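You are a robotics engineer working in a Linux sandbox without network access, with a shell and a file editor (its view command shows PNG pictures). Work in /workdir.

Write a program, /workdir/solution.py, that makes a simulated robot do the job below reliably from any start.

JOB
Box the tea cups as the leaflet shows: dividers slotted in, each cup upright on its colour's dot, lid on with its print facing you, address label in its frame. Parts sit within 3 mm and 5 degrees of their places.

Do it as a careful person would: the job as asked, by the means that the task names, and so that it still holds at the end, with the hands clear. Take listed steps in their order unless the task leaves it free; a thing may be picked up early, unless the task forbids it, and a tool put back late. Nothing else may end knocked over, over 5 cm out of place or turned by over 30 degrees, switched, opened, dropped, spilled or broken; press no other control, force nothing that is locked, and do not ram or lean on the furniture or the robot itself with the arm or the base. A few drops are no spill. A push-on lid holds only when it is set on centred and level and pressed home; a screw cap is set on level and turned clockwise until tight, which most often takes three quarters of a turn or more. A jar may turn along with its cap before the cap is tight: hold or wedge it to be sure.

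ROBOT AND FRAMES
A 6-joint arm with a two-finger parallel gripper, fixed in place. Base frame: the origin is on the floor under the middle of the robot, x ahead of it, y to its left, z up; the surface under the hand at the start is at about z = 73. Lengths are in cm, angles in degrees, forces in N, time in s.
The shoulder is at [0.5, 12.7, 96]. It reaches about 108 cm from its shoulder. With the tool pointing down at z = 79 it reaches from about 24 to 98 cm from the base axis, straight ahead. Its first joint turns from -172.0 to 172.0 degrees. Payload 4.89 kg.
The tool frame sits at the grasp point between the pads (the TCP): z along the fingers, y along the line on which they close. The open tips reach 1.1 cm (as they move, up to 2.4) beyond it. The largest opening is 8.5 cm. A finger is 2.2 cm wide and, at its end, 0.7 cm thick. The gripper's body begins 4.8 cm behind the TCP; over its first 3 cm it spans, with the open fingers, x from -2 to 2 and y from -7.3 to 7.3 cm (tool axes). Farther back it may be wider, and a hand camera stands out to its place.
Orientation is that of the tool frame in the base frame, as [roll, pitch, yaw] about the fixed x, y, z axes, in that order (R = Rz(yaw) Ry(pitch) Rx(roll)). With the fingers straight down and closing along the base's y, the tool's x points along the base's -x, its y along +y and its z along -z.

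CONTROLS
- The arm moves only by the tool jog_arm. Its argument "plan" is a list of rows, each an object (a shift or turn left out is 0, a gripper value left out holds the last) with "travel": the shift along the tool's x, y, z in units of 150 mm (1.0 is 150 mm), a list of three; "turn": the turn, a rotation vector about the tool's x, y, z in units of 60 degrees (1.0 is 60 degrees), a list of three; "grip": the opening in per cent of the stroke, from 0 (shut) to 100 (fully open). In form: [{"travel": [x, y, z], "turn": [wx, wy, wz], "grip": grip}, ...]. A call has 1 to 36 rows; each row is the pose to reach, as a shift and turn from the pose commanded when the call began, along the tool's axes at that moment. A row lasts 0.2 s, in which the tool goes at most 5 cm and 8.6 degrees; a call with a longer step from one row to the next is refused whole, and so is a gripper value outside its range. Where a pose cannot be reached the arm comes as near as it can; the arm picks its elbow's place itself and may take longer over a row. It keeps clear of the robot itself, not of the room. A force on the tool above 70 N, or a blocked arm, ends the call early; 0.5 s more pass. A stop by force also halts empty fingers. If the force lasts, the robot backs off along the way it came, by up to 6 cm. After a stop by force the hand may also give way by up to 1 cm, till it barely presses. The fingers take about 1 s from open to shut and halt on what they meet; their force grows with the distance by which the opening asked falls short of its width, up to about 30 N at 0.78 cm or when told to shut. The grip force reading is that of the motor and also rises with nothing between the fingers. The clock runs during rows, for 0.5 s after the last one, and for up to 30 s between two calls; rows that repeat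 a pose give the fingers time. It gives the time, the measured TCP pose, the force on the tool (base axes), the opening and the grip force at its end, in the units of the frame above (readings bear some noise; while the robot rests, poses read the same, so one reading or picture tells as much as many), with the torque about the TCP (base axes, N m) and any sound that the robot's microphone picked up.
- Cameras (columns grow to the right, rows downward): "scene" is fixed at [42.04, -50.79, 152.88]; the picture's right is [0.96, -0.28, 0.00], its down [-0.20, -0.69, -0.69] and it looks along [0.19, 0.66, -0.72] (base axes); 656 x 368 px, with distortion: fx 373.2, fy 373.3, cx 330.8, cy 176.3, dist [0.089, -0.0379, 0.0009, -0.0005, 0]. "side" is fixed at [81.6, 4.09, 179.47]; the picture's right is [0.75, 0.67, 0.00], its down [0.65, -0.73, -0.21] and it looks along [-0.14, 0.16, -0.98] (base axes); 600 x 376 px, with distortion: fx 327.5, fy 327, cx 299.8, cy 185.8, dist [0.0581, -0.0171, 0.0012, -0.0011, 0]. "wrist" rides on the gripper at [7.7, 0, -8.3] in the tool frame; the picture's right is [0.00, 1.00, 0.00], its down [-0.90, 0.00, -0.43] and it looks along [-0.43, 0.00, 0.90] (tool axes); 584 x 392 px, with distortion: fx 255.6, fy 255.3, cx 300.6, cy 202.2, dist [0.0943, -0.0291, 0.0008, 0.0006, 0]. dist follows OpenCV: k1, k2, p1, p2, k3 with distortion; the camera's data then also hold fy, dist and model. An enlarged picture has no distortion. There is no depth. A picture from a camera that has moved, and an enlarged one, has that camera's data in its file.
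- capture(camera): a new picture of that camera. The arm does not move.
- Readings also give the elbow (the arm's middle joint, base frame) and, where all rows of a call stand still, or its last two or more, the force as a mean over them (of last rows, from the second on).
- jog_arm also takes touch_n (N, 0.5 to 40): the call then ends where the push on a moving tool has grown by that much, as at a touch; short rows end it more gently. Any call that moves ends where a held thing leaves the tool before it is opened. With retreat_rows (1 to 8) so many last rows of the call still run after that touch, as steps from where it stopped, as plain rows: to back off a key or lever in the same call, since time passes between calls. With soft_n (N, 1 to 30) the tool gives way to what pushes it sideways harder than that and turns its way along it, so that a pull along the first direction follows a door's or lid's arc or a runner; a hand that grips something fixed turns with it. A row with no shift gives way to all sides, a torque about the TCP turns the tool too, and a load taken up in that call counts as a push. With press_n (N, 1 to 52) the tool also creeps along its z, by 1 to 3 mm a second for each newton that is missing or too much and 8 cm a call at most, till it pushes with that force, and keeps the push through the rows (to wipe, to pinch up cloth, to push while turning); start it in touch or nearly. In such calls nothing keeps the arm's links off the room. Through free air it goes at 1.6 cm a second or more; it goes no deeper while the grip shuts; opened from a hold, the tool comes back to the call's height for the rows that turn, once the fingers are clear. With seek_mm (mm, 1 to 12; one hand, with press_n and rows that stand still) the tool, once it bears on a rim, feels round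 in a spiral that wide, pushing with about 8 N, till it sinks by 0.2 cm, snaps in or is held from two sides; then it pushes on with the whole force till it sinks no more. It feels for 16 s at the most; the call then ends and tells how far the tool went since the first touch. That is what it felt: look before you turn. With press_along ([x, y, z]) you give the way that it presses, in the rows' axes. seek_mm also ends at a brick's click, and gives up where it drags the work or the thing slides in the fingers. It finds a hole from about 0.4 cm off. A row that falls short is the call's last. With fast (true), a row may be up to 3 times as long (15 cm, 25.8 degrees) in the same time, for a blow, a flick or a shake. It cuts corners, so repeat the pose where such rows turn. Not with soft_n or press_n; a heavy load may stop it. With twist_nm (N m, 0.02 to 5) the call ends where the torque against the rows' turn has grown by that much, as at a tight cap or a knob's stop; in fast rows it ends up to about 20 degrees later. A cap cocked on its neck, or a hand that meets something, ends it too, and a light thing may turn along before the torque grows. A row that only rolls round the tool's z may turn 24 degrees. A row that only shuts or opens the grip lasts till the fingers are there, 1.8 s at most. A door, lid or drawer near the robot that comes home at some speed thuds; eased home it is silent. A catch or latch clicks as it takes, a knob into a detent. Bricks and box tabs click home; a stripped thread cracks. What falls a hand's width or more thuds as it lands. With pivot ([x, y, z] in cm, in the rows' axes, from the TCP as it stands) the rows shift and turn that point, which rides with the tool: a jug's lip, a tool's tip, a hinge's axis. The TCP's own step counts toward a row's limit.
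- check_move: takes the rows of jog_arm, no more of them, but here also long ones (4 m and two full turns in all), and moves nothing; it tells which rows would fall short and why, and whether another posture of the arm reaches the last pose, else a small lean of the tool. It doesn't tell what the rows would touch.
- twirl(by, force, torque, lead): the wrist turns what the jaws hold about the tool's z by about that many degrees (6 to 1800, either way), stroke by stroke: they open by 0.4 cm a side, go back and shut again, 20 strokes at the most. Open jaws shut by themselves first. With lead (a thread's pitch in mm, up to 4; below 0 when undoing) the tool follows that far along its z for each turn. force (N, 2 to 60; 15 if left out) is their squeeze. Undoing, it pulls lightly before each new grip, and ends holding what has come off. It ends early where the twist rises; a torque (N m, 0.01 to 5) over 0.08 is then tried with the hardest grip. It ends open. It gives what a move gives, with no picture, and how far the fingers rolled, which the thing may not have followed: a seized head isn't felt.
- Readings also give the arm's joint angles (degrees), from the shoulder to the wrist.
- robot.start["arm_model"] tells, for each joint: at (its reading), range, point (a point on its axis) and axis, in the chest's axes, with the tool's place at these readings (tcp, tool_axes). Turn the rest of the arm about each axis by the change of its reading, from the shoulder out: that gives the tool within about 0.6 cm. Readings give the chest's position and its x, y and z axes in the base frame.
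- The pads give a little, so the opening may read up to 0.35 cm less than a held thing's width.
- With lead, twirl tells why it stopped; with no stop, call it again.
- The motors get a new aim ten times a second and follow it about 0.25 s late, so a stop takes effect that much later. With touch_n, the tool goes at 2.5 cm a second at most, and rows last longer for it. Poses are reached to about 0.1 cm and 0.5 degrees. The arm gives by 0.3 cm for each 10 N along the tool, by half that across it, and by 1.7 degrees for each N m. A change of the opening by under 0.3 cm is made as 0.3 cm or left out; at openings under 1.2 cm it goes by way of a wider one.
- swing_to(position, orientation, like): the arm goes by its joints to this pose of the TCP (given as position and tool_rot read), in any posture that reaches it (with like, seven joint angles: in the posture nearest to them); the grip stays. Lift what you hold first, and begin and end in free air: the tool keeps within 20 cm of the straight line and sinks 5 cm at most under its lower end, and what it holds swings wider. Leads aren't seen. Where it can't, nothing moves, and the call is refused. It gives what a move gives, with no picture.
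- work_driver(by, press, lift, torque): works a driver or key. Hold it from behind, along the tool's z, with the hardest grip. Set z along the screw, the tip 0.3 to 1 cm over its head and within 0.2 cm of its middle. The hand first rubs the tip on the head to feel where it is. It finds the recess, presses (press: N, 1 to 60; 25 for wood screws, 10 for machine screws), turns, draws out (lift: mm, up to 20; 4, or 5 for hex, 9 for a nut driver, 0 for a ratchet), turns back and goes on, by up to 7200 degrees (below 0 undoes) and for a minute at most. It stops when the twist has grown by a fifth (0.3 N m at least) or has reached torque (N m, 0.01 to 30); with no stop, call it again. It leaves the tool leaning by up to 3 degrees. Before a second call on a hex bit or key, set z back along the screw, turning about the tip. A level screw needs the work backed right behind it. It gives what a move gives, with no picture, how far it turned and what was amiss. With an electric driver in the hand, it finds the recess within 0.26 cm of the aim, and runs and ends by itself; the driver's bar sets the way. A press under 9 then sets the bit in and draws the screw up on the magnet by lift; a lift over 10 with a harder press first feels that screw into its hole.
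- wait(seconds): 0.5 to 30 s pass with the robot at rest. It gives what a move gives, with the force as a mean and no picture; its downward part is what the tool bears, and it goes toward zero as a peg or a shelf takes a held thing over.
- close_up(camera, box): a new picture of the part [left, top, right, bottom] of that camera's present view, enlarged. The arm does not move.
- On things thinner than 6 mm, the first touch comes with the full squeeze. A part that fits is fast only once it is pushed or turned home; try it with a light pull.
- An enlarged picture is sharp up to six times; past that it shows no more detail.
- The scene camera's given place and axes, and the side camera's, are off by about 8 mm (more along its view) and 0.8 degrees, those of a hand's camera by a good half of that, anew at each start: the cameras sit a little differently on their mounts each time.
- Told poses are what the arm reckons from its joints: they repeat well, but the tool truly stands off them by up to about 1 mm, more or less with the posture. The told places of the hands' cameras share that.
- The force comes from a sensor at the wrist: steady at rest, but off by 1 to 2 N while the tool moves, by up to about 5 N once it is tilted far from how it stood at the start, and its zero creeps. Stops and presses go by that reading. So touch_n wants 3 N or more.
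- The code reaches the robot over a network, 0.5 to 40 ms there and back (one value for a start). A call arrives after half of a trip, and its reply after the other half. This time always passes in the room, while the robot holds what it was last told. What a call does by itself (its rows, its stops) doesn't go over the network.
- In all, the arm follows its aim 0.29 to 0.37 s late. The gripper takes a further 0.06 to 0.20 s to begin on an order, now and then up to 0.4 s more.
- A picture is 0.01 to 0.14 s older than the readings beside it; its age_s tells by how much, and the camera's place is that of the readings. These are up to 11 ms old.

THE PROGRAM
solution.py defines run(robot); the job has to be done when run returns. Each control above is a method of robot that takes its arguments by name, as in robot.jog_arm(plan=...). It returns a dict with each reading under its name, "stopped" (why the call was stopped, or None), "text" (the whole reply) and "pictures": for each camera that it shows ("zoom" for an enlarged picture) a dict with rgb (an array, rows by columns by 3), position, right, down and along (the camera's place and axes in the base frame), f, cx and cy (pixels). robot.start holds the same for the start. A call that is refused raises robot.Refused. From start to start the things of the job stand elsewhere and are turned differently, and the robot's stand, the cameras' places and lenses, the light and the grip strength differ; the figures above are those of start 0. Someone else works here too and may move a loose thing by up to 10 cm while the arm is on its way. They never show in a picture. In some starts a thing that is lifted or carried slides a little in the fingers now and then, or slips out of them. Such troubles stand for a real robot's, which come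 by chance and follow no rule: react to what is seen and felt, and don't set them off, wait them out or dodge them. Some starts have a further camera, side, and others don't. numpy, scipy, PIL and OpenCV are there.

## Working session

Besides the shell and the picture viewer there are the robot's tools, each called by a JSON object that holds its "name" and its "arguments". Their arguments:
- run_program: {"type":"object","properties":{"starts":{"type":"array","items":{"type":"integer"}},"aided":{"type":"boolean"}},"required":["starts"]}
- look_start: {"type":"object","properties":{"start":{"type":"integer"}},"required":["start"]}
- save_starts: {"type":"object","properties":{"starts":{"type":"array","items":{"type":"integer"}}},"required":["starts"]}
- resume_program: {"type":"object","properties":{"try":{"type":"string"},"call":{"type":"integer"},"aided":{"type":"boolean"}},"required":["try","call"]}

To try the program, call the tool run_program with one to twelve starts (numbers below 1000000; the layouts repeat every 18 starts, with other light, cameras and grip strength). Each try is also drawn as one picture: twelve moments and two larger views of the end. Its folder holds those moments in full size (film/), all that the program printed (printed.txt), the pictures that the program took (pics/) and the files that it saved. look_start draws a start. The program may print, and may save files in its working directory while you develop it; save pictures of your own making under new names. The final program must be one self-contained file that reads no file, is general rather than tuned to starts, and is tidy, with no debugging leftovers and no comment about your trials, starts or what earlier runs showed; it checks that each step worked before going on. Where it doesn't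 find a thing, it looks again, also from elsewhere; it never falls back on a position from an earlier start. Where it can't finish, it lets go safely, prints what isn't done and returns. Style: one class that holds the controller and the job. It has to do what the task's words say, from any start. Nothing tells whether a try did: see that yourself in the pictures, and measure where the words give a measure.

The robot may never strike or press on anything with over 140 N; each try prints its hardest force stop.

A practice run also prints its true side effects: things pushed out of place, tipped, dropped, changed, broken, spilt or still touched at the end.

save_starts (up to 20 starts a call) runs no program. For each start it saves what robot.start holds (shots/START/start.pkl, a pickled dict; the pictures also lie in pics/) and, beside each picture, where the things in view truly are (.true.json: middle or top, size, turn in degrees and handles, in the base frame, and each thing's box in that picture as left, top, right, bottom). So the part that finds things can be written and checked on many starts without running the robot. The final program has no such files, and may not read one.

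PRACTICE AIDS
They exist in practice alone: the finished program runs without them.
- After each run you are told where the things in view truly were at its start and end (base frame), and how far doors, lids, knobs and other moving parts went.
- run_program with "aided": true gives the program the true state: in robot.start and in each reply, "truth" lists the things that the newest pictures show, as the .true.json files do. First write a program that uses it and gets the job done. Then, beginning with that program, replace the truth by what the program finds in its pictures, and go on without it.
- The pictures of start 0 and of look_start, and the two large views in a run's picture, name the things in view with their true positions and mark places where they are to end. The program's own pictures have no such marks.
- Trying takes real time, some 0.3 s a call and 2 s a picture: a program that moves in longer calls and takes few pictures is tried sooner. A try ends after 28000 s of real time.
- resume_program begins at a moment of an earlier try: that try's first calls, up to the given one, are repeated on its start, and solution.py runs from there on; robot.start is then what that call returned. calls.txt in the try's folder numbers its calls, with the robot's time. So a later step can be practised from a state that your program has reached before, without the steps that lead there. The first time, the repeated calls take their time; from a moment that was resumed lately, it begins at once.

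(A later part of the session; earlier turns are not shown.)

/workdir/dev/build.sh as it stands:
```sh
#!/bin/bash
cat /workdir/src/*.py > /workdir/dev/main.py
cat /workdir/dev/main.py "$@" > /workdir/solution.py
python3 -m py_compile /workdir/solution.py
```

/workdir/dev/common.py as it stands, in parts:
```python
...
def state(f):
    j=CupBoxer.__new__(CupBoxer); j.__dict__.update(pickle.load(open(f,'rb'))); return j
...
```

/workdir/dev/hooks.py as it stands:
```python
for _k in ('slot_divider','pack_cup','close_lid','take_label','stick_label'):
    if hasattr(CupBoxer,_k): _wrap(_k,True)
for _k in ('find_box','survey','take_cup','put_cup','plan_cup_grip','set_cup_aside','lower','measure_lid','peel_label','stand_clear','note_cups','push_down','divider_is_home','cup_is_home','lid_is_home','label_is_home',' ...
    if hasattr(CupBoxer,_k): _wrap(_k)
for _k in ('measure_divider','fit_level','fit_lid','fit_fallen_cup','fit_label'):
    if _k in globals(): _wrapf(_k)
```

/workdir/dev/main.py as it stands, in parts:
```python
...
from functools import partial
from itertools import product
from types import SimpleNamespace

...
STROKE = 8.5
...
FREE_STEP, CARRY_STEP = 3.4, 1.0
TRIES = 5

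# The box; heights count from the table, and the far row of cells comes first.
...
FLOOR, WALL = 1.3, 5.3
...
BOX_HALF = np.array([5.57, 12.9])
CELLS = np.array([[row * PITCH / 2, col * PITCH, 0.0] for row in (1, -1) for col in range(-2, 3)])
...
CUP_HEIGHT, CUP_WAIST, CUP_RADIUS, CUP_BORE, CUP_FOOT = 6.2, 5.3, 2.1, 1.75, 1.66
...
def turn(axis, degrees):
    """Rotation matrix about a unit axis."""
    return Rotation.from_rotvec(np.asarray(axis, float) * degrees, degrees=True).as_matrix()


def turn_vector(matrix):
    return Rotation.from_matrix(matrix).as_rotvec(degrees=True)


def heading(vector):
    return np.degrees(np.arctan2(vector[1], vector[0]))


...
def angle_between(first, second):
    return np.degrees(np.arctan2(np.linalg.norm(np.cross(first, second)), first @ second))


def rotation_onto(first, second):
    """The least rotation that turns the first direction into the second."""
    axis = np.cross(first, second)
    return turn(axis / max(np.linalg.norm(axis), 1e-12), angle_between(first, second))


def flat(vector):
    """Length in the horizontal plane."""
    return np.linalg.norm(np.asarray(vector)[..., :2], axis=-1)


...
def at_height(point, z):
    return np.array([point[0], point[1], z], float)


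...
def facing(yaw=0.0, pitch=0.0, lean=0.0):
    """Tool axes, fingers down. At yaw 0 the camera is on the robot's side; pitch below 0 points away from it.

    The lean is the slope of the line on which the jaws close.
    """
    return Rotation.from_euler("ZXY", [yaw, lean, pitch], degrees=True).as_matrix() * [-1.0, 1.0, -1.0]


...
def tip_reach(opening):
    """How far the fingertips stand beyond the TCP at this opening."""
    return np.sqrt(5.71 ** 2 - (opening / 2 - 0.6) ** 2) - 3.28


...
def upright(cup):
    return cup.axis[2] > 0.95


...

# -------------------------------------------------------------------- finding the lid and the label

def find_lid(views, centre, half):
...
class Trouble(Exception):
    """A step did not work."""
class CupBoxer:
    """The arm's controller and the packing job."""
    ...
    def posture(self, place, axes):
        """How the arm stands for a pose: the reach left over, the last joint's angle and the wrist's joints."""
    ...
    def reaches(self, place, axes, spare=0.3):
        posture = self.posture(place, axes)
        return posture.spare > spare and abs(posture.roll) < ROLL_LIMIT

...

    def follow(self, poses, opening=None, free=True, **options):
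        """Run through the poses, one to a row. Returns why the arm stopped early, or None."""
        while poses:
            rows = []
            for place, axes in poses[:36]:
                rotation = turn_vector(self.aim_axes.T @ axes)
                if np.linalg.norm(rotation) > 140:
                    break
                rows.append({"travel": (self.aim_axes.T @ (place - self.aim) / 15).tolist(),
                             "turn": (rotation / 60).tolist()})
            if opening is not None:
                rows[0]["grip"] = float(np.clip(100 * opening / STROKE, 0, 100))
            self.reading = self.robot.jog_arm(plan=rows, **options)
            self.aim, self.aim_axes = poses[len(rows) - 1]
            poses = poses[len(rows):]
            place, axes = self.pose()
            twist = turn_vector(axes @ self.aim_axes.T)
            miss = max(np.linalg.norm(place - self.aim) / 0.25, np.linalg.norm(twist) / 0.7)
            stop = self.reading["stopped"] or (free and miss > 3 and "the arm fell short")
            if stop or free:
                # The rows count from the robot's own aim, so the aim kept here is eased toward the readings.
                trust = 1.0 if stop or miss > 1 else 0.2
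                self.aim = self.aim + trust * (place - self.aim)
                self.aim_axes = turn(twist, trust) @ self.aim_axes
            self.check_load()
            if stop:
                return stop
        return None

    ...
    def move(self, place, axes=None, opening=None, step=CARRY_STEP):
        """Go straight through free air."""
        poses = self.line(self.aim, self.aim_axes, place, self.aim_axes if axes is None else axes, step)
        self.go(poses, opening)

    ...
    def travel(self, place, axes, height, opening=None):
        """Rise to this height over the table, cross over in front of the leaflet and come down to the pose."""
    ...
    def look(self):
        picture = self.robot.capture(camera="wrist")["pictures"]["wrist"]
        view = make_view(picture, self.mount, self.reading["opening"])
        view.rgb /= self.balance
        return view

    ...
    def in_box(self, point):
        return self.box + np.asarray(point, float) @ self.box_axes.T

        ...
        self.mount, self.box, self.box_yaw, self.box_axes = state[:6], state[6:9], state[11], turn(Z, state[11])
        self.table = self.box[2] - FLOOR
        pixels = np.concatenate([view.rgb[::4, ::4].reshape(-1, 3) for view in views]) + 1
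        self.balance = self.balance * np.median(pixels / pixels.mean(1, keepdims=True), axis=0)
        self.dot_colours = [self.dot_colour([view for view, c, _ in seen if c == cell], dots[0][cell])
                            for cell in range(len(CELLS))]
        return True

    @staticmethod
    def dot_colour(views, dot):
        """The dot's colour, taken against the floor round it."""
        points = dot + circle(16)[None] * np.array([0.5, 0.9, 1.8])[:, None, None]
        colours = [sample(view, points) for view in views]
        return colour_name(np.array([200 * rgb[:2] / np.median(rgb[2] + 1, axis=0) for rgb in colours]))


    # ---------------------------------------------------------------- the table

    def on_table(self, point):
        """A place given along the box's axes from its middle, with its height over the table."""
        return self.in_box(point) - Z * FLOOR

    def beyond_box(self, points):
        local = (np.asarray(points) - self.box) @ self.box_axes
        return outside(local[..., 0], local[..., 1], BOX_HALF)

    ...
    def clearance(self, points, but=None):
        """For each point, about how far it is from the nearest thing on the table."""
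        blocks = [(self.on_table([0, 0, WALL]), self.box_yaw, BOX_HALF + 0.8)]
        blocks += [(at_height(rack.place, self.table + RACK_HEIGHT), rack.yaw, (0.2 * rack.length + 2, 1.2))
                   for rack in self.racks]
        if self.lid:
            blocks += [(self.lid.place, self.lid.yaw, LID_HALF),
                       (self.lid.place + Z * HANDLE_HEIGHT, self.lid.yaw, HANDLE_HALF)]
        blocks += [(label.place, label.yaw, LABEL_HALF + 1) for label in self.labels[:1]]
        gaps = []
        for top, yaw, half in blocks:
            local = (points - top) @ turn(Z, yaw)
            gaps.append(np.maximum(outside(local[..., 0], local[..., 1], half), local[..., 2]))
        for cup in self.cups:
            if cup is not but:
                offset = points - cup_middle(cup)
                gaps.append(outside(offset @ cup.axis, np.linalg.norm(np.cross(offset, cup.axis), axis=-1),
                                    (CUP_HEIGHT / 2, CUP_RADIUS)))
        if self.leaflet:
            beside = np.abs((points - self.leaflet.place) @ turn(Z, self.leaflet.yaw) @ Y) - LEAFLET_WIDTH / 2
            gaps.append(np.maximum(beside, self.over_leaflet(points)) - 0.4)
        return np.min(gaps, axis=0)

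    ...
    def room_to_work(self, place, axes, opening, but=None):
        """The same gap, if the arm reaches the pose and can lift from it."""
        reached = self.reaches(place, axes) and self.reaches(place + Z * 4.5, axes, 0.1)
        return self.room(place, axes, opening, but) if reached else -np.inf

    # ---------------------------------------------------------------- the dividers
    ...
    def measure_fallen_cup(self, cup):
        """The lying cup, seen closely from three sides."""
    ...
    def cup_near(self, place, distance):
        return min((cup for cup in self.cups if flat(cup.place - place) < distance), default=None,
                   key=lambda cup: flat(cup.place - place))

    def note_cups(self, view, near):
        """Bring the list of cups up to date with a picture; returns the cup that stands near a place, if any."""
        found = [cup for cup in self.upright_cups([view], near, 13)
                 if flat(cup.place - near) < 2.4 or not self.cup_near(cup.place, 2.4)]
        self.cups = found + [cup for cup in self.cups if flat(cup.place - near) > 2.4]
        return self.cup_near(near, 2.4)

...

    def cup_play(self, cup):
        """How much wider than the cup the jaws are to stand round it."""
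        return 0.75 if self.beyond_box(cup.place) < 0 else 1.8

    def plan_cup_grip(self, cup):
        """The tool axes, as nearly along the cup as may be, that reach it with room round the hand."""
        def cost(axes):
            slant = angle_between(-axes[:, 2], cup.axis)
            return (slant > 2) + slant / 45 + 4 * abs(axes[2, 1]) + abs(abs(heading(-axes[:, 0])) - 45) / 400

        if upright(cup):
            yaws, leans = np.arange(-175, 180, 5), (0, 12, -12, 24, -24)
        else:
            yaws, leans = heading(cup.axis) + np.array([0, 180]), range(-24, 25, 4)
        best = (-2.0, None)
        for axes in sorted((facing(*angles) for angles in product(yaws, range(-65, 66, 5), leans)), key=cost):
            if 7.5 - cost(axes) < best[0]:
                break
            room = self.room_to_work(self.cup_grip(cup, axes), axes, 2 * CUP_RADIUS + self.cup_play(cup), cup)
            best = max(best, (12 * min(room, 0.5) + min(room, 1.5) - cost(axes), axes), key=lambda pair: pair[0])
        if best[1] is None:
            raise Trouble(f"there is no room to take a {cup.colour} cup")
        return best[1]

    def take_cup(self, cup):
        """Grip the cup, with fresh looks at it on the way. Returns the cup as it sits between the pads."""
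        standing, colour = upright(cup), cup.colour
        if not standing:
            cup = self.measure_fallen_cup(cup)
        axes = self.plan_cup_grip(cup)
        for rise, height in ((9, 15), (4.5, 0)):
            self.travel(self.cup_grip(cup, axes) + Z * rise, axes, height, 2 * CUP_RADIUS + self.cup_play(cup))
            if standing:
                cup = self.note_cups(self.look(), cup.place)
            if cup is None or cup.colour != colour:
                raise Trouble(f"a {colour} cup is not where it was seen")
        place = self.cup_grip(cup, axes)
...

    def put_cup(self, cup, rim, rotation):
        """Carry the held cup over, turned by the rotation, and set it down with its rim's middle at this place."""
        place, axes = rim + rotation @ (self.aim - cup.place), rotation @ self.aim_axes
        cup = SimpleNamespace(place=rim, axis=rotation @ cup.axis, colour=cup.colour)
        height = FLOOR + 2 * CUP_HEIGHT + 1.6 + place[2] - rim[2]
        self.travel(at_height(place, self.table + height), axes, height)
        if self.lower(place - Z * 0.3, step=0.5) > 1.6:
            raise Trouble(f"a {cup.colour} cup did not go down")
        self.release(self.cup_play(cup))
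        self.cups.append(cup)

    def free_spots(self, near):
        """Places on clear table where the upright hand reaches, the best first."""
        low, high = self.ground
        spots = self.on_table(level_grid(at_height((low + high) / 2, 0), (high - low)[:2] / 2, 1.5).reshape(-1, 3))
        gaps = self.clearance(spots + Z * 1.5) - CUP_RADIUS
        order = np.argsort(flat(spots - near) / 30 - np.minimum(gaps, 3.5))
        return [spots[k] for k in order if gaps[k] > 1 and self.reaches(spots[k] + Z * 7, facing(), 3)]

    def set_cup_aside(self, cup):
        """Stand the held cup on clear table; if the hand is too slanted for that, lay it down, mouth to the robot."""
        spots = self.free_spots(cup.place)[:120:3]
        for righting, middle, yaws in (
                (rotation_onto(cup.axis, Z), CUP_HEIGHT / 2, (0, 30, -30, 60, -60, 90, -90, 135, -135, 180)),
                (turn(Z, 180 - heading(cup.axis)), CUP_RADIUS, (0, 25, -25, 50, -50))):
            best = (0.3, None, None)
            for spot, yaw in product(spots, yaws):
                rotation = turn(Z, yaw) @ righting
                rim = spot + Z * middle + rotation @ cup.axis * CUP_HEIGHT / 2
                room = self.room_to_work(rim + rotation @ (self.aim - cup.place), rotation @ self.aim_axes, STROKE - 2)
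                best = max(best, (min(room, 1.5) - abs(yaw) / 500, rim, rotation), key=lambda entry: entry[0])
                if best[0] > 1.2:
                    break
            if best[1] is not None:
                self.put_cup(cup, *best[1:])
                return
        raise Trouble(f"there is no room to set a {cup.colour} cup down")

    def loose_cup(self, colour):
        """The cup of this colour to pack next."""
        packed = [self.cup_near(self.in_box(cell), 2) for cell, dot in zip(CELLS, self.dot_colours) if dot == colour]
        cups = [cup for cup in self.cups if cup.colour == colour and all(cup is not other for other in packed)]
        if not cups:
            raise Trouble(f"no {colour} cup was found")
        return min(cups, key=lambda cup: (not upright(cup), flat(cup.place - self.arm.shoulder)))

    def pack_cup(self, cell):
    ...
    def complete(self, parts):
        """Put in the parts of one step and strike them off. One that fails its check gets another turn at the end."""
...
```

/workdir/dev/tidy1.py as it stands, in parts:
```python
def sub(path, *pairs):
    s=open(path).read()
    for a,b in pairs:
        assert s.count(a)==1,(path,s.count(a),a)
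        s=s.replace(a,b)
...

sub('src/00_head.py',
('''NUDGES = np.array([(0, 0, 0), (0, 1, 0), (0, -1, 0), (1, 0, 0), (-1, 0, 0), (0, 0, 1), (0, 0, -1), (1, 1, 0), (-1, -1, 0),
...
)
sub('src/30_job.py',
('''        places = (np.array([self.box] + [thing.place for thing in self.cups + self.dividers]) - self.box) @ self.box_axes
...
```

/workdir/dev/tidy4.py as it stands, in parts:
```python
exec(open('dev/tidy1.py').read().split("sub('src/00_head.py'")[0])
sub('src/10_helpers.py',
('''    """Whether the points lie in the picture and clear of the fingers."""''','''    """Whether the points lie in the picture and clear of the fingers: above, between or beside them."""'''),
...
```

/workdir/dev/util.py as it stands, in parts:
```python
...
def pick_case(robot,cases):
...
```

View /workdir/v/m.png

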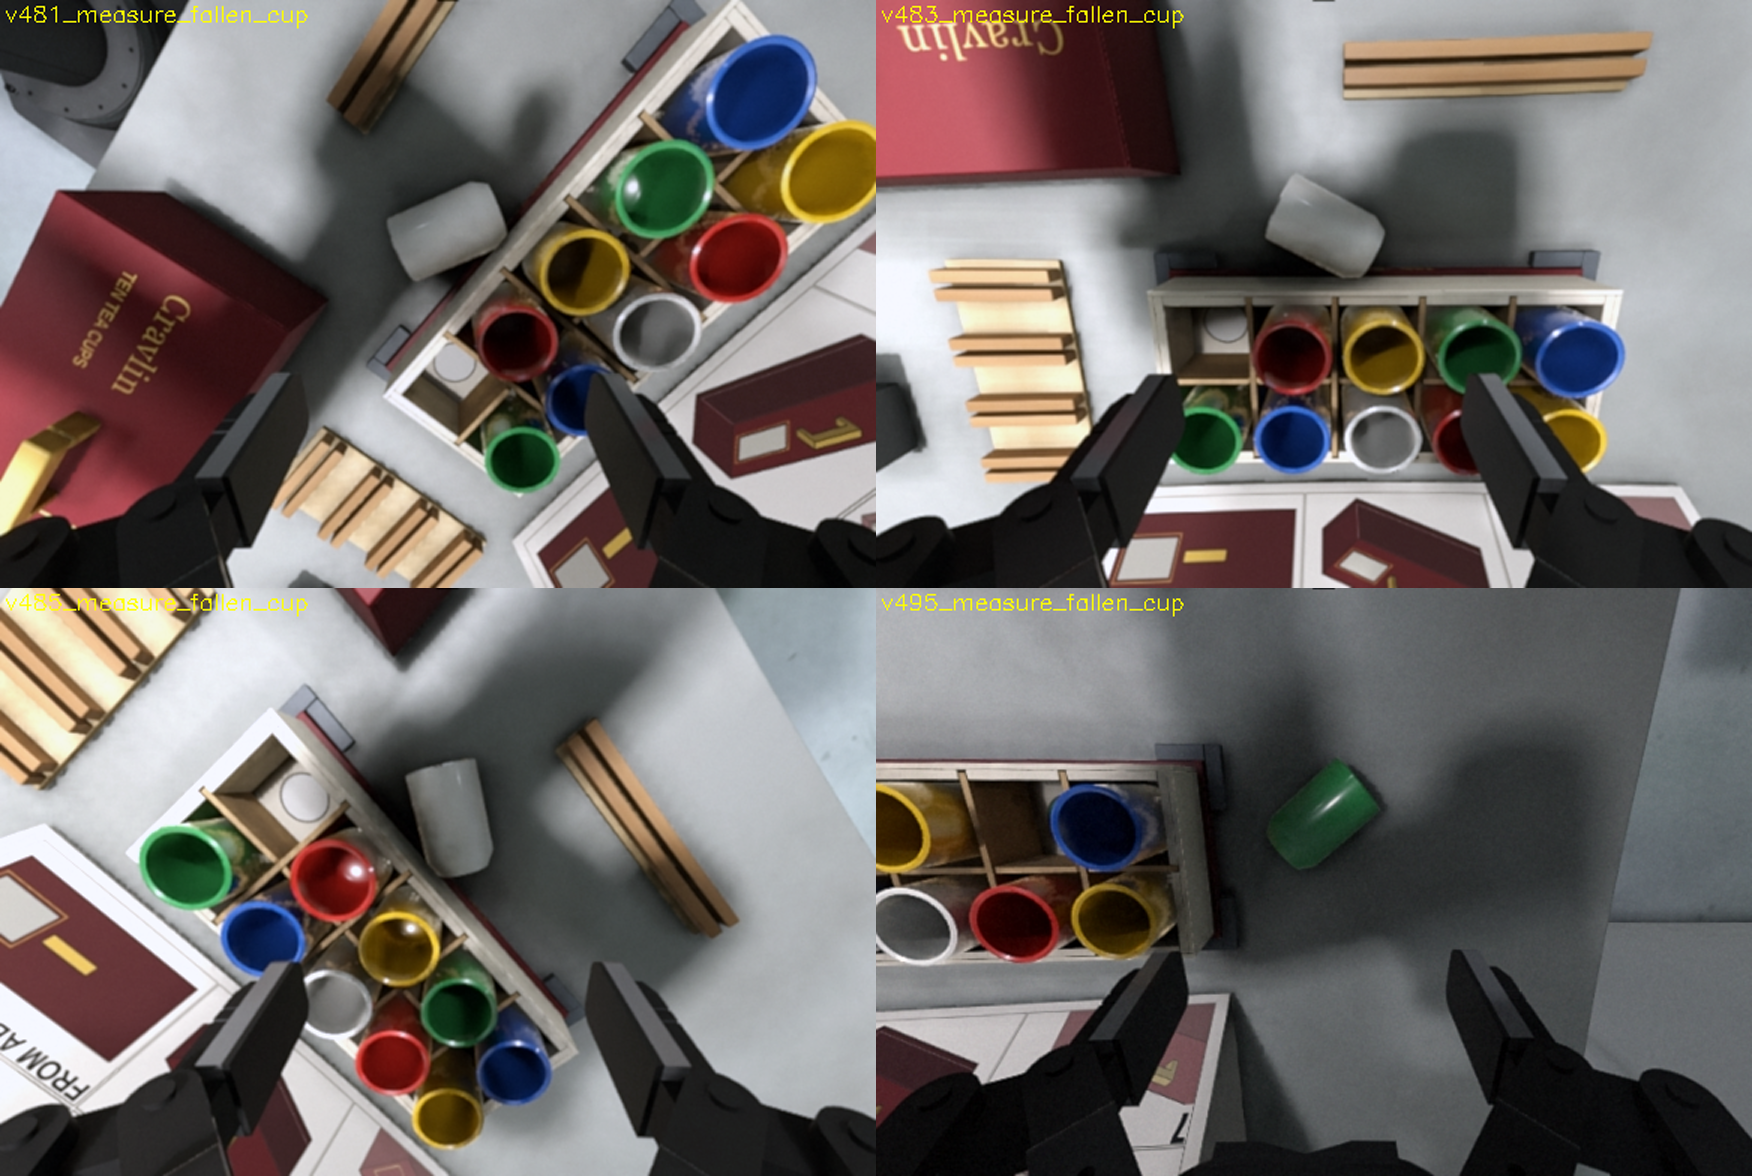

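```bash
cd /workdir && head -7 dev/tidy1.py > dev/edit.py && python3 - <<'E'
import sys; sys.path.insert(0,'dev')
from edit import sub
sub('src/30_job.py',
('''        blocks = [(self.on_table([0, 0, WALL]), self.box_yaw, BOX_HALF + 0.8)]
''','''        blocks = [(self.on_table([0, 0, top]), self.box_yaw, BOX_HALF + margin)
                  for top, margin in ((WALL, 0.15), (FLOOR, 1.1))]
'''),
('''        reached = self.reaches(place, axes) and self.reaches(place + Z * 4.5, axes, 0.1)
        return self.room(place, axes, opening, but) if reached else -np.inf
''','''        if not self.reaches(place, axes) or not self.reaches(place + Z * 4.5, axes, 0.1):
            return -np.inf
        room = self.room(place, axes, opening, but)
        return -np.inf if room > -0.2 and axes[2, 2] > -0.8 and self.meets_itself(place, axes) else room
'''))
s=open('src/30_job.py').read()
a=s.index('    @staticmethod\n    def cup_grip'); b=s.index('    def put_cup')
s=s[:a]+'''    def cup_play(self, cup):
        """How much wider than the cup the jaws are to stand round it."""
        return TIGHT_PLAY if self.beyond_box(cup.place) < 0 else LOOSE_PLAY

    def plan_cup_grip(self, cup):
        """The grip of least cost that reaches the cup with room round the hand."""
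        best = (-5.0, None)
        for grip in sorted(cup_grips(cup, self.cup_play(cup)), key=lambda grip: grip.cost):
            if 7.5 - grip.cost < best[0]:
                break
            room = self.room_to_work(cup.place + grip.tcp, grip.axes, grip.opening, cup)
            if room > -0.15:
                best = max(best, (12 * min(room, 0.5) + min(room, 1.5) - grip.cost, grip), key=lambda pair: pair[0])
        if best[1] is None:
            raise Trouble(f"there is no room to take a {cup.colour} cup")
        return best[1]

    def take_cup(self, cup):
        """Grip the cup, with fresh looks at it on the way. Returns the cup as it sits between the pads."""
        standing, colour = upright(cup), cup.colour
        if not standing:
            cup = self.measure_fallen_cup(cup)
        grip = self.plan_cup_grip(cup)
        for rise, height in ((9, 15), (4.5, 0)):
            self.travel(cup.place + grip.tcp + Z * rise, grip.axes, height, grip.opening)
            if standing:
                cup = self.note_cups(self.look(), cup.place)
            if cup is None or cup.colour != colour:
                raise Trouble(f"a {colour} cup is not where it was seen")
        self.move(cup.place + grip.tcp + Z * 3.5)
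        self.grip(cup.place + grip.tcp, grip.width - 0.1, f"a {colour} cup", round(3 * abs(grip.axes[2, 1]), 1))
        self.cups = [other for other in self.cups if other is not cup]
        rim = self.aim - grip.tcp + grip.pinch - grip.squaring @ grip.pinch
        return SimpleNamespace(place=rim, axis=grip.squaring @ cup.axis, colour=colour)

'''+s[b:]
s=s.replace('''        spots = self.free_spots(cup.place)[:120:3]
''','''        spots, opening = self.free_spots(cup.place)[:120:3], self.load.width + LOOSE_PLAY + 0.3
''').replace("rotation @ self.aim_axes, STROKE - 2)","rotation @ self.aim_axes, opening)")
open('src/30_job.py','w').write(s)

sub('src/00_head.py',
('TRIES = 5\n','LOOSE_PLAY, TIGHT_PLAY = 1.8, 0.75\nTRIES = 5\n'))
sub('src/10_helpers.py',
('''# -------------------------------------------------------------------- finding the lid and the label
''','''# -------------------------------------------------------------------- gripping cups

def cup_grips(cup, play):
    """Ways to grip a cup, each with a cost: across it near the mouth, and a lying one also from end to end.

    The TCP's place and the pinch, midway between the pads, count from the rim; the squaring turns the cup to the pads.
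    """
    def grip(axes, pinch, width, play, bite, cost, squaring=np.eye(3)):
        cost += 4 * abs(axes[2, 1]) + abs(abs(heading(-axes[:, 0])) - 45) / 400
        return SimpleNamespace(axes=axes, pinch=pinch, tcp=pinch - axes[:, 2] * (tip_reach(width) - bite), width=width,
                               opening=width + play, cost=cost, squaring=squaring)

    if upright(cup):
        yaws, leans, fits = np.arange(-175, 180, 5), (0, 12, -12, 24, -24), [(play, 1.0, 0)]
    else:
        yaws, leans = heading(cup.axis) + np.array([0, 180]), range(-32, 33, 4)
        fits = [(play, 1.0, 0), (TIGHT_PLAY, 0.5, 2.5)]
        for yaw, pitch, aside, bite in product(yaws + 90, range(-40, 41, 10), (-0.7, 0, 0.7), (1.1, 0.4)):
            axes = facing(yaw, pitch)
            pinch = axes[:, 0] * aside - cup.axis * CUP_HEIGHT / 2
            yield grip(axes, pinch, CUP_HEIGHT, 1.0, bite, 5 - bite + abs(aside) + abs(pitch) / 45)
    for yaw, pitch, lean in product(yaws, range(-65, 66, 5), leans):
        axes = facing(yaw, pitch, lean)
        slant = angle_between(-axes[:, 2], cup.axis)
        pinch = -cup.axis * (0.9 + 1.1 * np.sin(np.radians(slant)))
        squaring = rotation_onto(cup.axis, cup.axis - axes[:, 1] * (axes[:, 1] @ cup.axis))
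        for gap, bite, cost in fits:
            yield grip(axes, pinch, 2 * CUP_RADIUS, gap, bite, cost + (slant > 2) + slant / 45, squaring)


# -------------------------------------------------------------------- finding the lid and the label
'''))
sub('src/20_ctrl.py',
('''    def follow(self, poses''','''    def row(self, place, axes):
        """A pose as a row of a move."""
        return {"travel": (self.aim_axes.T @ (place - self.aim) / 15).tolist(),
                "turn": (turn_vector(self.aim_axes.T @ axes) / 60).tolist()}

    def meets_itself(self, place, axes):
        return "robot's body" in self.robot.check_move(plan=[self.row(place, axes)])["text"]

    def follow(self, poses'''),
('''            rows = []
            for place, axes in poses[:36]:
                rotation = turn_vector(self.aim_axes.T @ axes)
                if np.linalg.norm(rotation) > 140:
                    break
                rows.append({"travel": (self.aim_axes.T @ (place - self.aim) / 15).tolist(),
                             "turn": (rotation / 60).tolist()})
''','''            rows = list(takewhile(lambda row: np.linalg.norm(row["turn"]) < 140 / 60, starmap(self.row, poses[:36])))
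'''))
sub('src/00_head.py',('from itertools import product\n','from itertools import product, starmap, takewhile\n'))
E
dev/build.sh; cat > dev/mc.py <<'E'
import sys,glob,pickle,re,time,numpy as np,collections
sys.path.insert(0,'/workdir/dev')
import main as M
from types import SimpleNamespace as NS
Z=M.Z
rng=np.random.default_rng(int(sys.argv[1]))
def load(f):
    c=M.CupBoxer.__new__(M.CupBoxer); vars(c).update(pickle.load(open(f,'rb')))
    def meets(p,a):
        w,b,m,fo=c.posture(p,a).joints; s=(b-fo)/np.linalg.norm(b-fo)
        return a[:,2]@s<-0.83 or c.posture(p,a).spare>50
    c.meets_itself=meets; return c
def body(mid,ax):
    u=np.cross(ax,Z); a=np.linspace(0,2*np.pi,16,endpoint=False)
    return np.concatenate([mid+ax*t+r*(np.outer(np.cos(a),u)+np.outer(np.sin(a),Z)) for t,r in((3.1,2.1),(2,2.1),(1,2.1),(0,2.1),(-1,2.1),(-2.2,2.1),(-3.1,1.66))])
runs=sorted(glob.glob('/workdir/runs/07[234]_*')); res=[]
for n in range(int(sys.argv[2])):
    d=runs[rng.integers(len(runs))]
    sts=sorted(glob.glob(d+'/state*.pkl'),key=lambda f:int(re.findall(r'state(\d+)',f)[0]))[5:15]
    f=sts[rng.integers(len(sts))]; c=load(f)
    loose=[k for k in c.cups if c.beyond_box(k.place)>0]
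    if not loose: continue
    k=loose[rng.integers(len(loose))]; c.cups=[o for o in c.cups if o is not k]
    for _ in range(200):
        t=rng.random(); mid=M.at_height(k.place*(1-t)+c.box*t+rng.normal(0,6,3),c.table+2.1); ax=M.turn(Z,rng.uniform(0,360))@M.X
        if c.clearance(body(mid,ax)).min()>0: break
    else: continue
    way=np.cross(ax,Z)*rng.choice([-1,1]); touch=False
    for _ in range(int(rng.uniform(0,15)/0.1)):
        if c.clearance(body(mid+way*0.1,ax)).min()<-0.1: touch=True; break
        mid=mid+way*0.1
    cup=NS(place=mid+ax*3.1,axis=ax,colour='x'); c.cups.append(cup)
    t0=time.time()
    try:
        g=c.plan_cup_grip(cup); room=c.room_to_work(cup.place+g.tcp,g.axes,g.opening,cup)
        kind='end' if g.width>5 else 'tight' if g.opening<5.5 else 'across'
    except M.Trouble: kind,room='none',0
    res.append((kind,touch,room,time.time()-t0))
    if kind=='none' or room<0.15: print(f[14:],kind,'%.2f'%room,((mid-c.box)@c.box_axes).round(1)[:2],round(M.heading(ax)),mid.round(0),touch)
print(collections.Counter((r[0],r[1]) for r in res),'time',np.mean([r[3] for r in res]),np.max([r[3] for r in res]))
E
(python3 dev/mc.py 1 100 > /tmp/a.txt &  python3 dev/mc.py 2 100 > /tmp/b.txt; wait); cat /tmp/a.txt /tmp/b.txt
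```

```text
073_start86/state213.pkl none 0.00 [13.3 23.1] 30 [96. 45. 75.] True
073_start90/state122.pkl none 0.00 [ 4.1 15.7] -9 [77. 28. 75.] True
074_start217/state209.pkl none 0.00 [16.1 39.4] 119 [99. 66. 75.] False
074_start217/state123.pkl none 0.00 [ 3. 27.] 76 [86. 54. 75.] True
072_start75/state253.pkl none 0.00 [30.4 40.1] -30 [108.  52.  75.] False
074_start214/state136.pkl none 0.00 [-7.6 15.4] -105 [65. 27. 75.] True
073_start96/state203.pkl none 0.00 [ 5.5 15.7] 158 [73. 28. 75.] True
Counter({('across', False): 42, ('end', True): 26, ('across', True): 9, ('end', False): 7, ('tight', True): 6, ('none', True): 5, ('tight', False): 3, ('none', False): 2}) time 1.0258573532104491 4.399360656738281
074_start214/state163.pkl end 0.12 [-16.1  17.6] 68 [57. 30. 75.] True
074_start213/state223.pkl none 0.00 [20.6 27.2] -17 [103.  44.  75.] False
072_start75/state119.pkl across 0.11 [-14.1  27.4] 141 [63. 39. 75.] True
072_start83/state257.pkl across 0.01 [14.2 24.7] 34 [92. 42. 75.] True
074_start217/state123.pkl none 0.00 [-11.    8.2] -177 [72. 35. 75.] True
074_start217/state301.pkl none 0.00 [ 3.4 27.6] -177 [86. 55. 75.] True
073_start91/state218.pkl none 0.00 [ 9.1 27.2] 173 [92. 54. 75.] True
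073_start86/state264.pkl none 0.00 [16.7 26.2] -79 [99. 48. 75.] False
073_start95/state232.pkl none 0.00 [24.8 38.4] 8 [92. 66. 75.] False
074_start209/state249.pkl none 0.00 [21.  32.1] -76 [98. 49. 75.] False
072_start78/state159.pkl none 0.00 [-8.5 21.1] -42 [59. 33. 75.] True
Counter({('across', False): 48, ('end', True): 20, ('across', True): 13, ('end', False): 6, ('tight', False): 4, ('none', False): 4, ('none', True): 4, ('tight', True): 1}) time 0.9294653391838074 4.62504506111145
```

```bash
cd /workdir && python3 - <<'E'
import sys; sys.path.insert(0,'dev')
from edit import sub
sub('src/30_job.py',
('''        """The grip of least cost that reaches the cup with room round the hand."""''','''        """The grip of least cost that reaches the cup with room round the hand; None if there is none."""'''),
('''        if best[1] is None:
            raise Trouble(f"there is no room to take a {cup.colour} cup")
        return best[1]
''','''        return best[1]
'''),
('''        grip = self.plan_cup_grip(cup)
''','''        grip = self.plan_cup_grip(cup)
        if grip is None:
            raise Trouble(f"there is no room to take a {colour} cup")
'''),
('''        return min(cups, key=lambda cup: (not upright(cup), flat(cup.place - self.arm.shoulder)))
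''','''        cups.sort(key=lambda cup: (not upright(cup), flat(cup.place - self.arm.shoulder)))
        return next((cup for cup in cups[:-1] if self.plan_cup_grip(cup)), cups[-1])
'''))
E
cat > dev/c2.py <<'E'
def run(robot):
    j=pick_case(robot,[('074_start215',250),('074_start216',367),('074_start217',int(__import__('os').environ.get('N',261)))])
    steps=j.steps()
    for row,off in ((steps[2],0),(steps[3],5)):
        row[:]=[p for k,p in enumerate(row) if not j.cup_near(j.in_box(CELLS[k+off]),2)]
        print([p.name for p in row]); j.complete(row)
    print('done')
E
ls runs/074_start217/state*; python3 - <<'E'
import sys,time,pickle; sys.path.insert(0,'/workdir/dev')
import main as M
c=M.CupBoxer.__new__(M.CupBoxer); vars(c).update(pickle.load(open('/workdir/runs/074_start217/state123.pkl','rb')))
t=time.time(); c.plan_cup_grip(c.cups[0]); print(time.time()-t)
E
```

```text
runs/074_start217/state105.pkl
runs/074_start217/state123.pkl
runs/074_start217/state137.pkl
runs/074_start217/state166.pkl
runs/074_start217/state195.pkl
runs/074_start217/state209.pkl
runs/074_start217/state233.pkl
runs/074_start217/state247.pkl
runs/074_start217/state261.pkl
runs/074_start217/state287.pkl
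runs/074_start217/state301.pkl
runs/074_start217/state325.pkl
runs/074_start217/state349.pkl
runs/074_start217/state36.pkl
runs/074_start217/state373.pkl
runs/074_start217/state413.pkl
runs/074_start217/state439.pkl
runs/074_start217/state479.pkl
runs/074_start217/state52.pkl
runs/074_start217/state69.pkl
runs/074_start217/state87.pkl
0.8744063377380371
```

```bash
cd /workdir && sed -i "s/int(__import__('os').environ.get('N',261))/413/" dev/c2.py && dev/build.sh dev/log.py dev/util.py dev/c2.py
```

```text
(no output)
```

{"name": "resume_program", "arguments": {"try": "074_start217", "call": 413}}

```text
start 217: the program ran to its end; ended at 1035 s after 211 calls; force stops 0; side effects: none; picture: runs/077_start217/film.png
truly, at the start (base frame, cm): long divider middle [65.0, 33.0, 75.5], turned -90.0 degrees; short divider middle [77.5, 3.0, 75.5], turned -90.0 degrees; short divider middle [82.0, 3.0, 75.5], turned -90.0 degrees; short divider middle [86.5, 3.0, 75.5], turned -90.0 degrees; short divider middle [91.0, 3.0, 75.5], turned -90.0 degrees; blue tea cup middle [59.8, 47.8, 76.1], turned 136.0 degrees; green tea cup middle [70.4, 43.4, 76.1], turned -87.0 degrees; yellow tea cup middle [81.2, 53.4, 76.1], turned -91.0 degrees; red tea cup middle [60.2, 26.0, 76.1], turned 37.0 degrees; white tea cup middle [71.4, 31.1, 76.1], turned 123.0 degrees; yellow tea cup middle [86.9, 60.9, 76.1], turned -111.0 degrees; red tea cup middle [74.5, 50.6, 76.1], turned -94.0 degrees; white tea cup middle [59.7, 59.3, 76.1], turned -3.0 degrees; blue tea cup middle [87.4, 50.6, 76.1], turned 92.0 degrees; green tea cup middle [79.7, 60.1, 76.1], turned -164.0 degrees; gift box lid middle [65.4, 1.2, 77.8], turned -87.0 degrees
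truly, at the end (base frame, cm): long divider middle [82.5, 27.0, 76.2], turned -90.0 degrees; short divider middle [82.5, 29.5, 76.2], turned -180.0 degrees; short divider middle [82.5, 19.7, 76.2], turned -180.0 degrees; short divider middle [82.5, 24.5, 76.2], turned -180.0 degrees; short divider middle [82.5, 34.4, 76.2], turned -180.0 degrees; blue tea cup middle [85.0, 22.2, 77.3], turned 121.0 degrees; green tea cup middle [84.9, 17.3, 77.3], turned -84.0 degrees; yellow tea cup middle [84.9, 36.8, 77.3], turned -91.0 degrees; red tea cup middle [84.9, 32.0, 77.3], turned 36.0 degrees; white tea cup middle [80.1, 17.3, 77.3], turned -61.0 degrees; yellow tea cup middle [80.0, 27.1, 77.3], turned -114.0 degrees; red tea cup middle [80.0, 22.2, 77.3], turned -94.0 degrees; white tea cup middle [84.9, 27.2, 77.3], turned -4.0 degrees; blue tea cup middle [80.1, 36.9, 77.3], turned 89.0 degrees; green tea cup middle [80.0, 32.0, 77.3], turned -164.0 degrees; gift box lid middle [65.4, 1.2, 77.8], turned -87.0 degrees
[]
['cup 6 (white)']
done
```

{"name": "resume_program", "arguments": {"try": "074_start216", "call": 367}}

```text
start 216: the program ran to its end; ended at 869 s after 37 calls; force stops 0; side effects: none; picture: runs/078_start216/film.png
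truly, at the start (base frame, cm): long divider middle [55.0, 18.0, 75.5], turned -90.0 degrees; short divider middle [67.5, -12.0, 75.5], turned -90.0 degrees; short divider middle [72.0, -12.0, 75.5], turned -90.0 degrees; short divider middle [76.5, -12.0, 75.5], turned -90.0 degrees; short divider middle [81.0, -12.0, 75.5], turned -90.0 degrees; blue tea cup middle [61.6, 8.8, 76.1], turned 17.0 degrees; green tea cup middle [62.6, 32.5, 76.1], turned -168.0 degrees; yellow tea cup middle [60.2, 24.6, 76.1], turned 45.0 degrees; red tea cup middle [54.4, 36.4, 76.1], turned -79.0 degrees; white tea cup middle [67.7, 50.1, 76.1], turned 64.0 degrees; yellow tea cup middle [71.0, 30.6, 76.1], turned 104.0 degrees; red tea cup middle [48.1, 27.6, 76.1], turned -131.0 degrees; white tea cup middle [88.9, 45.8, 76.1], turned -142.0 degrees; blue tea cup middle [59.2, 45.9, 76.1], turned 154.0 degrees; green tea cup middle [80.8, 34.0, 76.1], turned -167.0 degrees; gift box lid middle [55.2, -13.0, 77.8], turned -84.0 degrees
truly, at the end (base frame, cm): long divider middle [72.5, 12.0, 76.2], turned -90.0 degrees; short divider middle [72.4, 19.4, 76.2], turned 0.0 degrees; short divider middle [72.5, 14.5, 76.2], turned 1.0 degrees; short divider middle [72.5, 9.6, 76.2], turned 0.0 degrees; short divider middle [72.5, 4.7, 76.2], turned 0.0 degrees; blue tea cup middle [74.9, 7.2, 77.3], turned -3.0 degrees; green tea cup middle [74.9, 2.3, 77.3], turned -168.0 degrees; yellow tea cup middle [74.8, 21.9, 77.3], turned 45.0 degrees; red tea cup middle [70.0, 7.1, 77.3], turned -79.0 degrees; white tea cup middle [74.9, 12.1, 77.3], turned 63.0 degrees; yellow tea cup middle [70.0, 12.1, 77.3], turned 124.0 degrees; red tea cup middle [74.9, 17.0, 77.3], turned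 -131.0 degrees; white tea cup middle [69.9, 2.3, 77.3], turned -134.0 degrees; blue tea cup middle [70.0, 21.9, 77.3], turned 154.0 degrees; green tea cup middle [69.9, 16.9, 77.3], turned 81.0 degrees; gift box lid middle [55.2, -13.0, 77.8], turned -84.0 degrees
[]
['cup 9 (green)']
done
```

{"name": "resume_program", "arguments": {"try": "074_start215", "call": 250}}

```text
start 215: the program ran to its end; ended at 850 s after 242 calls; force stops 0; side effects: none; picture: runs/079_start215/film.png
truly, at the start (base frame, cm): long divider middle [65.0, 18.0, 75.5], turned -90.0 degrees; short divider middle [77.5, -12.0, 75.5], turned -90.0 degrees; short divider middle [82.0, -12.0, 75.5], turned -90.0 degrees; short divider middle [86.5, -12.0, 75.5], turned -90.0 degrees; short divider middle [91.0, -12.0, 75.5], turned -90.0 degrees; blue tea cup middle [65.8, 40.7, 76.1], turned 31.0 degrees; green tea cup middle [63.3, 51.4, 76.1], turned 47.0 degrees; yellow tea cup middle [73.1, 46.3, 76.1], turned -59.0 degrees; red tea cup middle [59.4, 30.9, 76.1], turned -175.0 degrees; white tea cup middle [59.8, 9.3, 76.1], turned -35.0 degrees; yellow tea cup middle [71.8, 16.4, 76.1], turned 156.0 degrees; red tea cup middle [80.3, 33.9, 76.1], turned -4.0 degrees; white tea cup middle [71.8, 33.5, 76.1], turned 132.0 degrees; blue tea cup middle [85.0, 42.2, 76.1], turned -60.0 degrees; green tea cup middle [91.7, 31.4, 76.1], turned -25.0 degrees; gift box lid middle [63.8, -11.8, 77.8], turned -96.0 degrees
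truly, at the end (base frame, cm): long divider middle [82.5, 12.0, 76.2], turned -90.0 degrees; short divider middle [82.5, 14.5, 76.2], turned 0.0 degrees; short divider middle [82.5, 19.4, 76.2], turned 0.0 degrees; short divider middle [82.5, 4.7, 76.2], turned 0.0 degrees; short divider middle [82.5, 9.6, 76.2], turned 0.0 degrees; blue tea cup middle [84.9, 7.1, 77.3], turned 30.0 degrees; green tea cup middle [85.0, 2.3, 77.3], turned 51.0 degrees; yellow tea cup middle [80.1, 12.0, 77.3], turned 27.0 degrees; red tea cup middle [84.9, 17.0, 77.3], turned -175.0 degrees; white tea cup middle [84.9, 12.1, 77.3], turned -35.0 degrees; yellow tea cup middle [85.0, 21.9, 77.3], turned 101.0 degrees; red tea cup middle [80.1, 7.2, 77.3], turned -4.0 degrees; white tea cup middle [80.1, 2.3, 77.3], turned 133.0 degrees; blue tea cup middle [80.0, 21.9, 77.3], turned -60.0 degrees; green tea cup middle [80.1, 16.9, 77.3], turned -25.0 degrees; gift box lid middle [63.8, -11.8, 77.8], turned -96.0 degrees
['cup 5 (yellow)']
['cup 6 (white)', 'cup 7 (red)', 'cup 8 (yellow)', 'cup 9 (green)', 'cup 10 (blue)']
done
```

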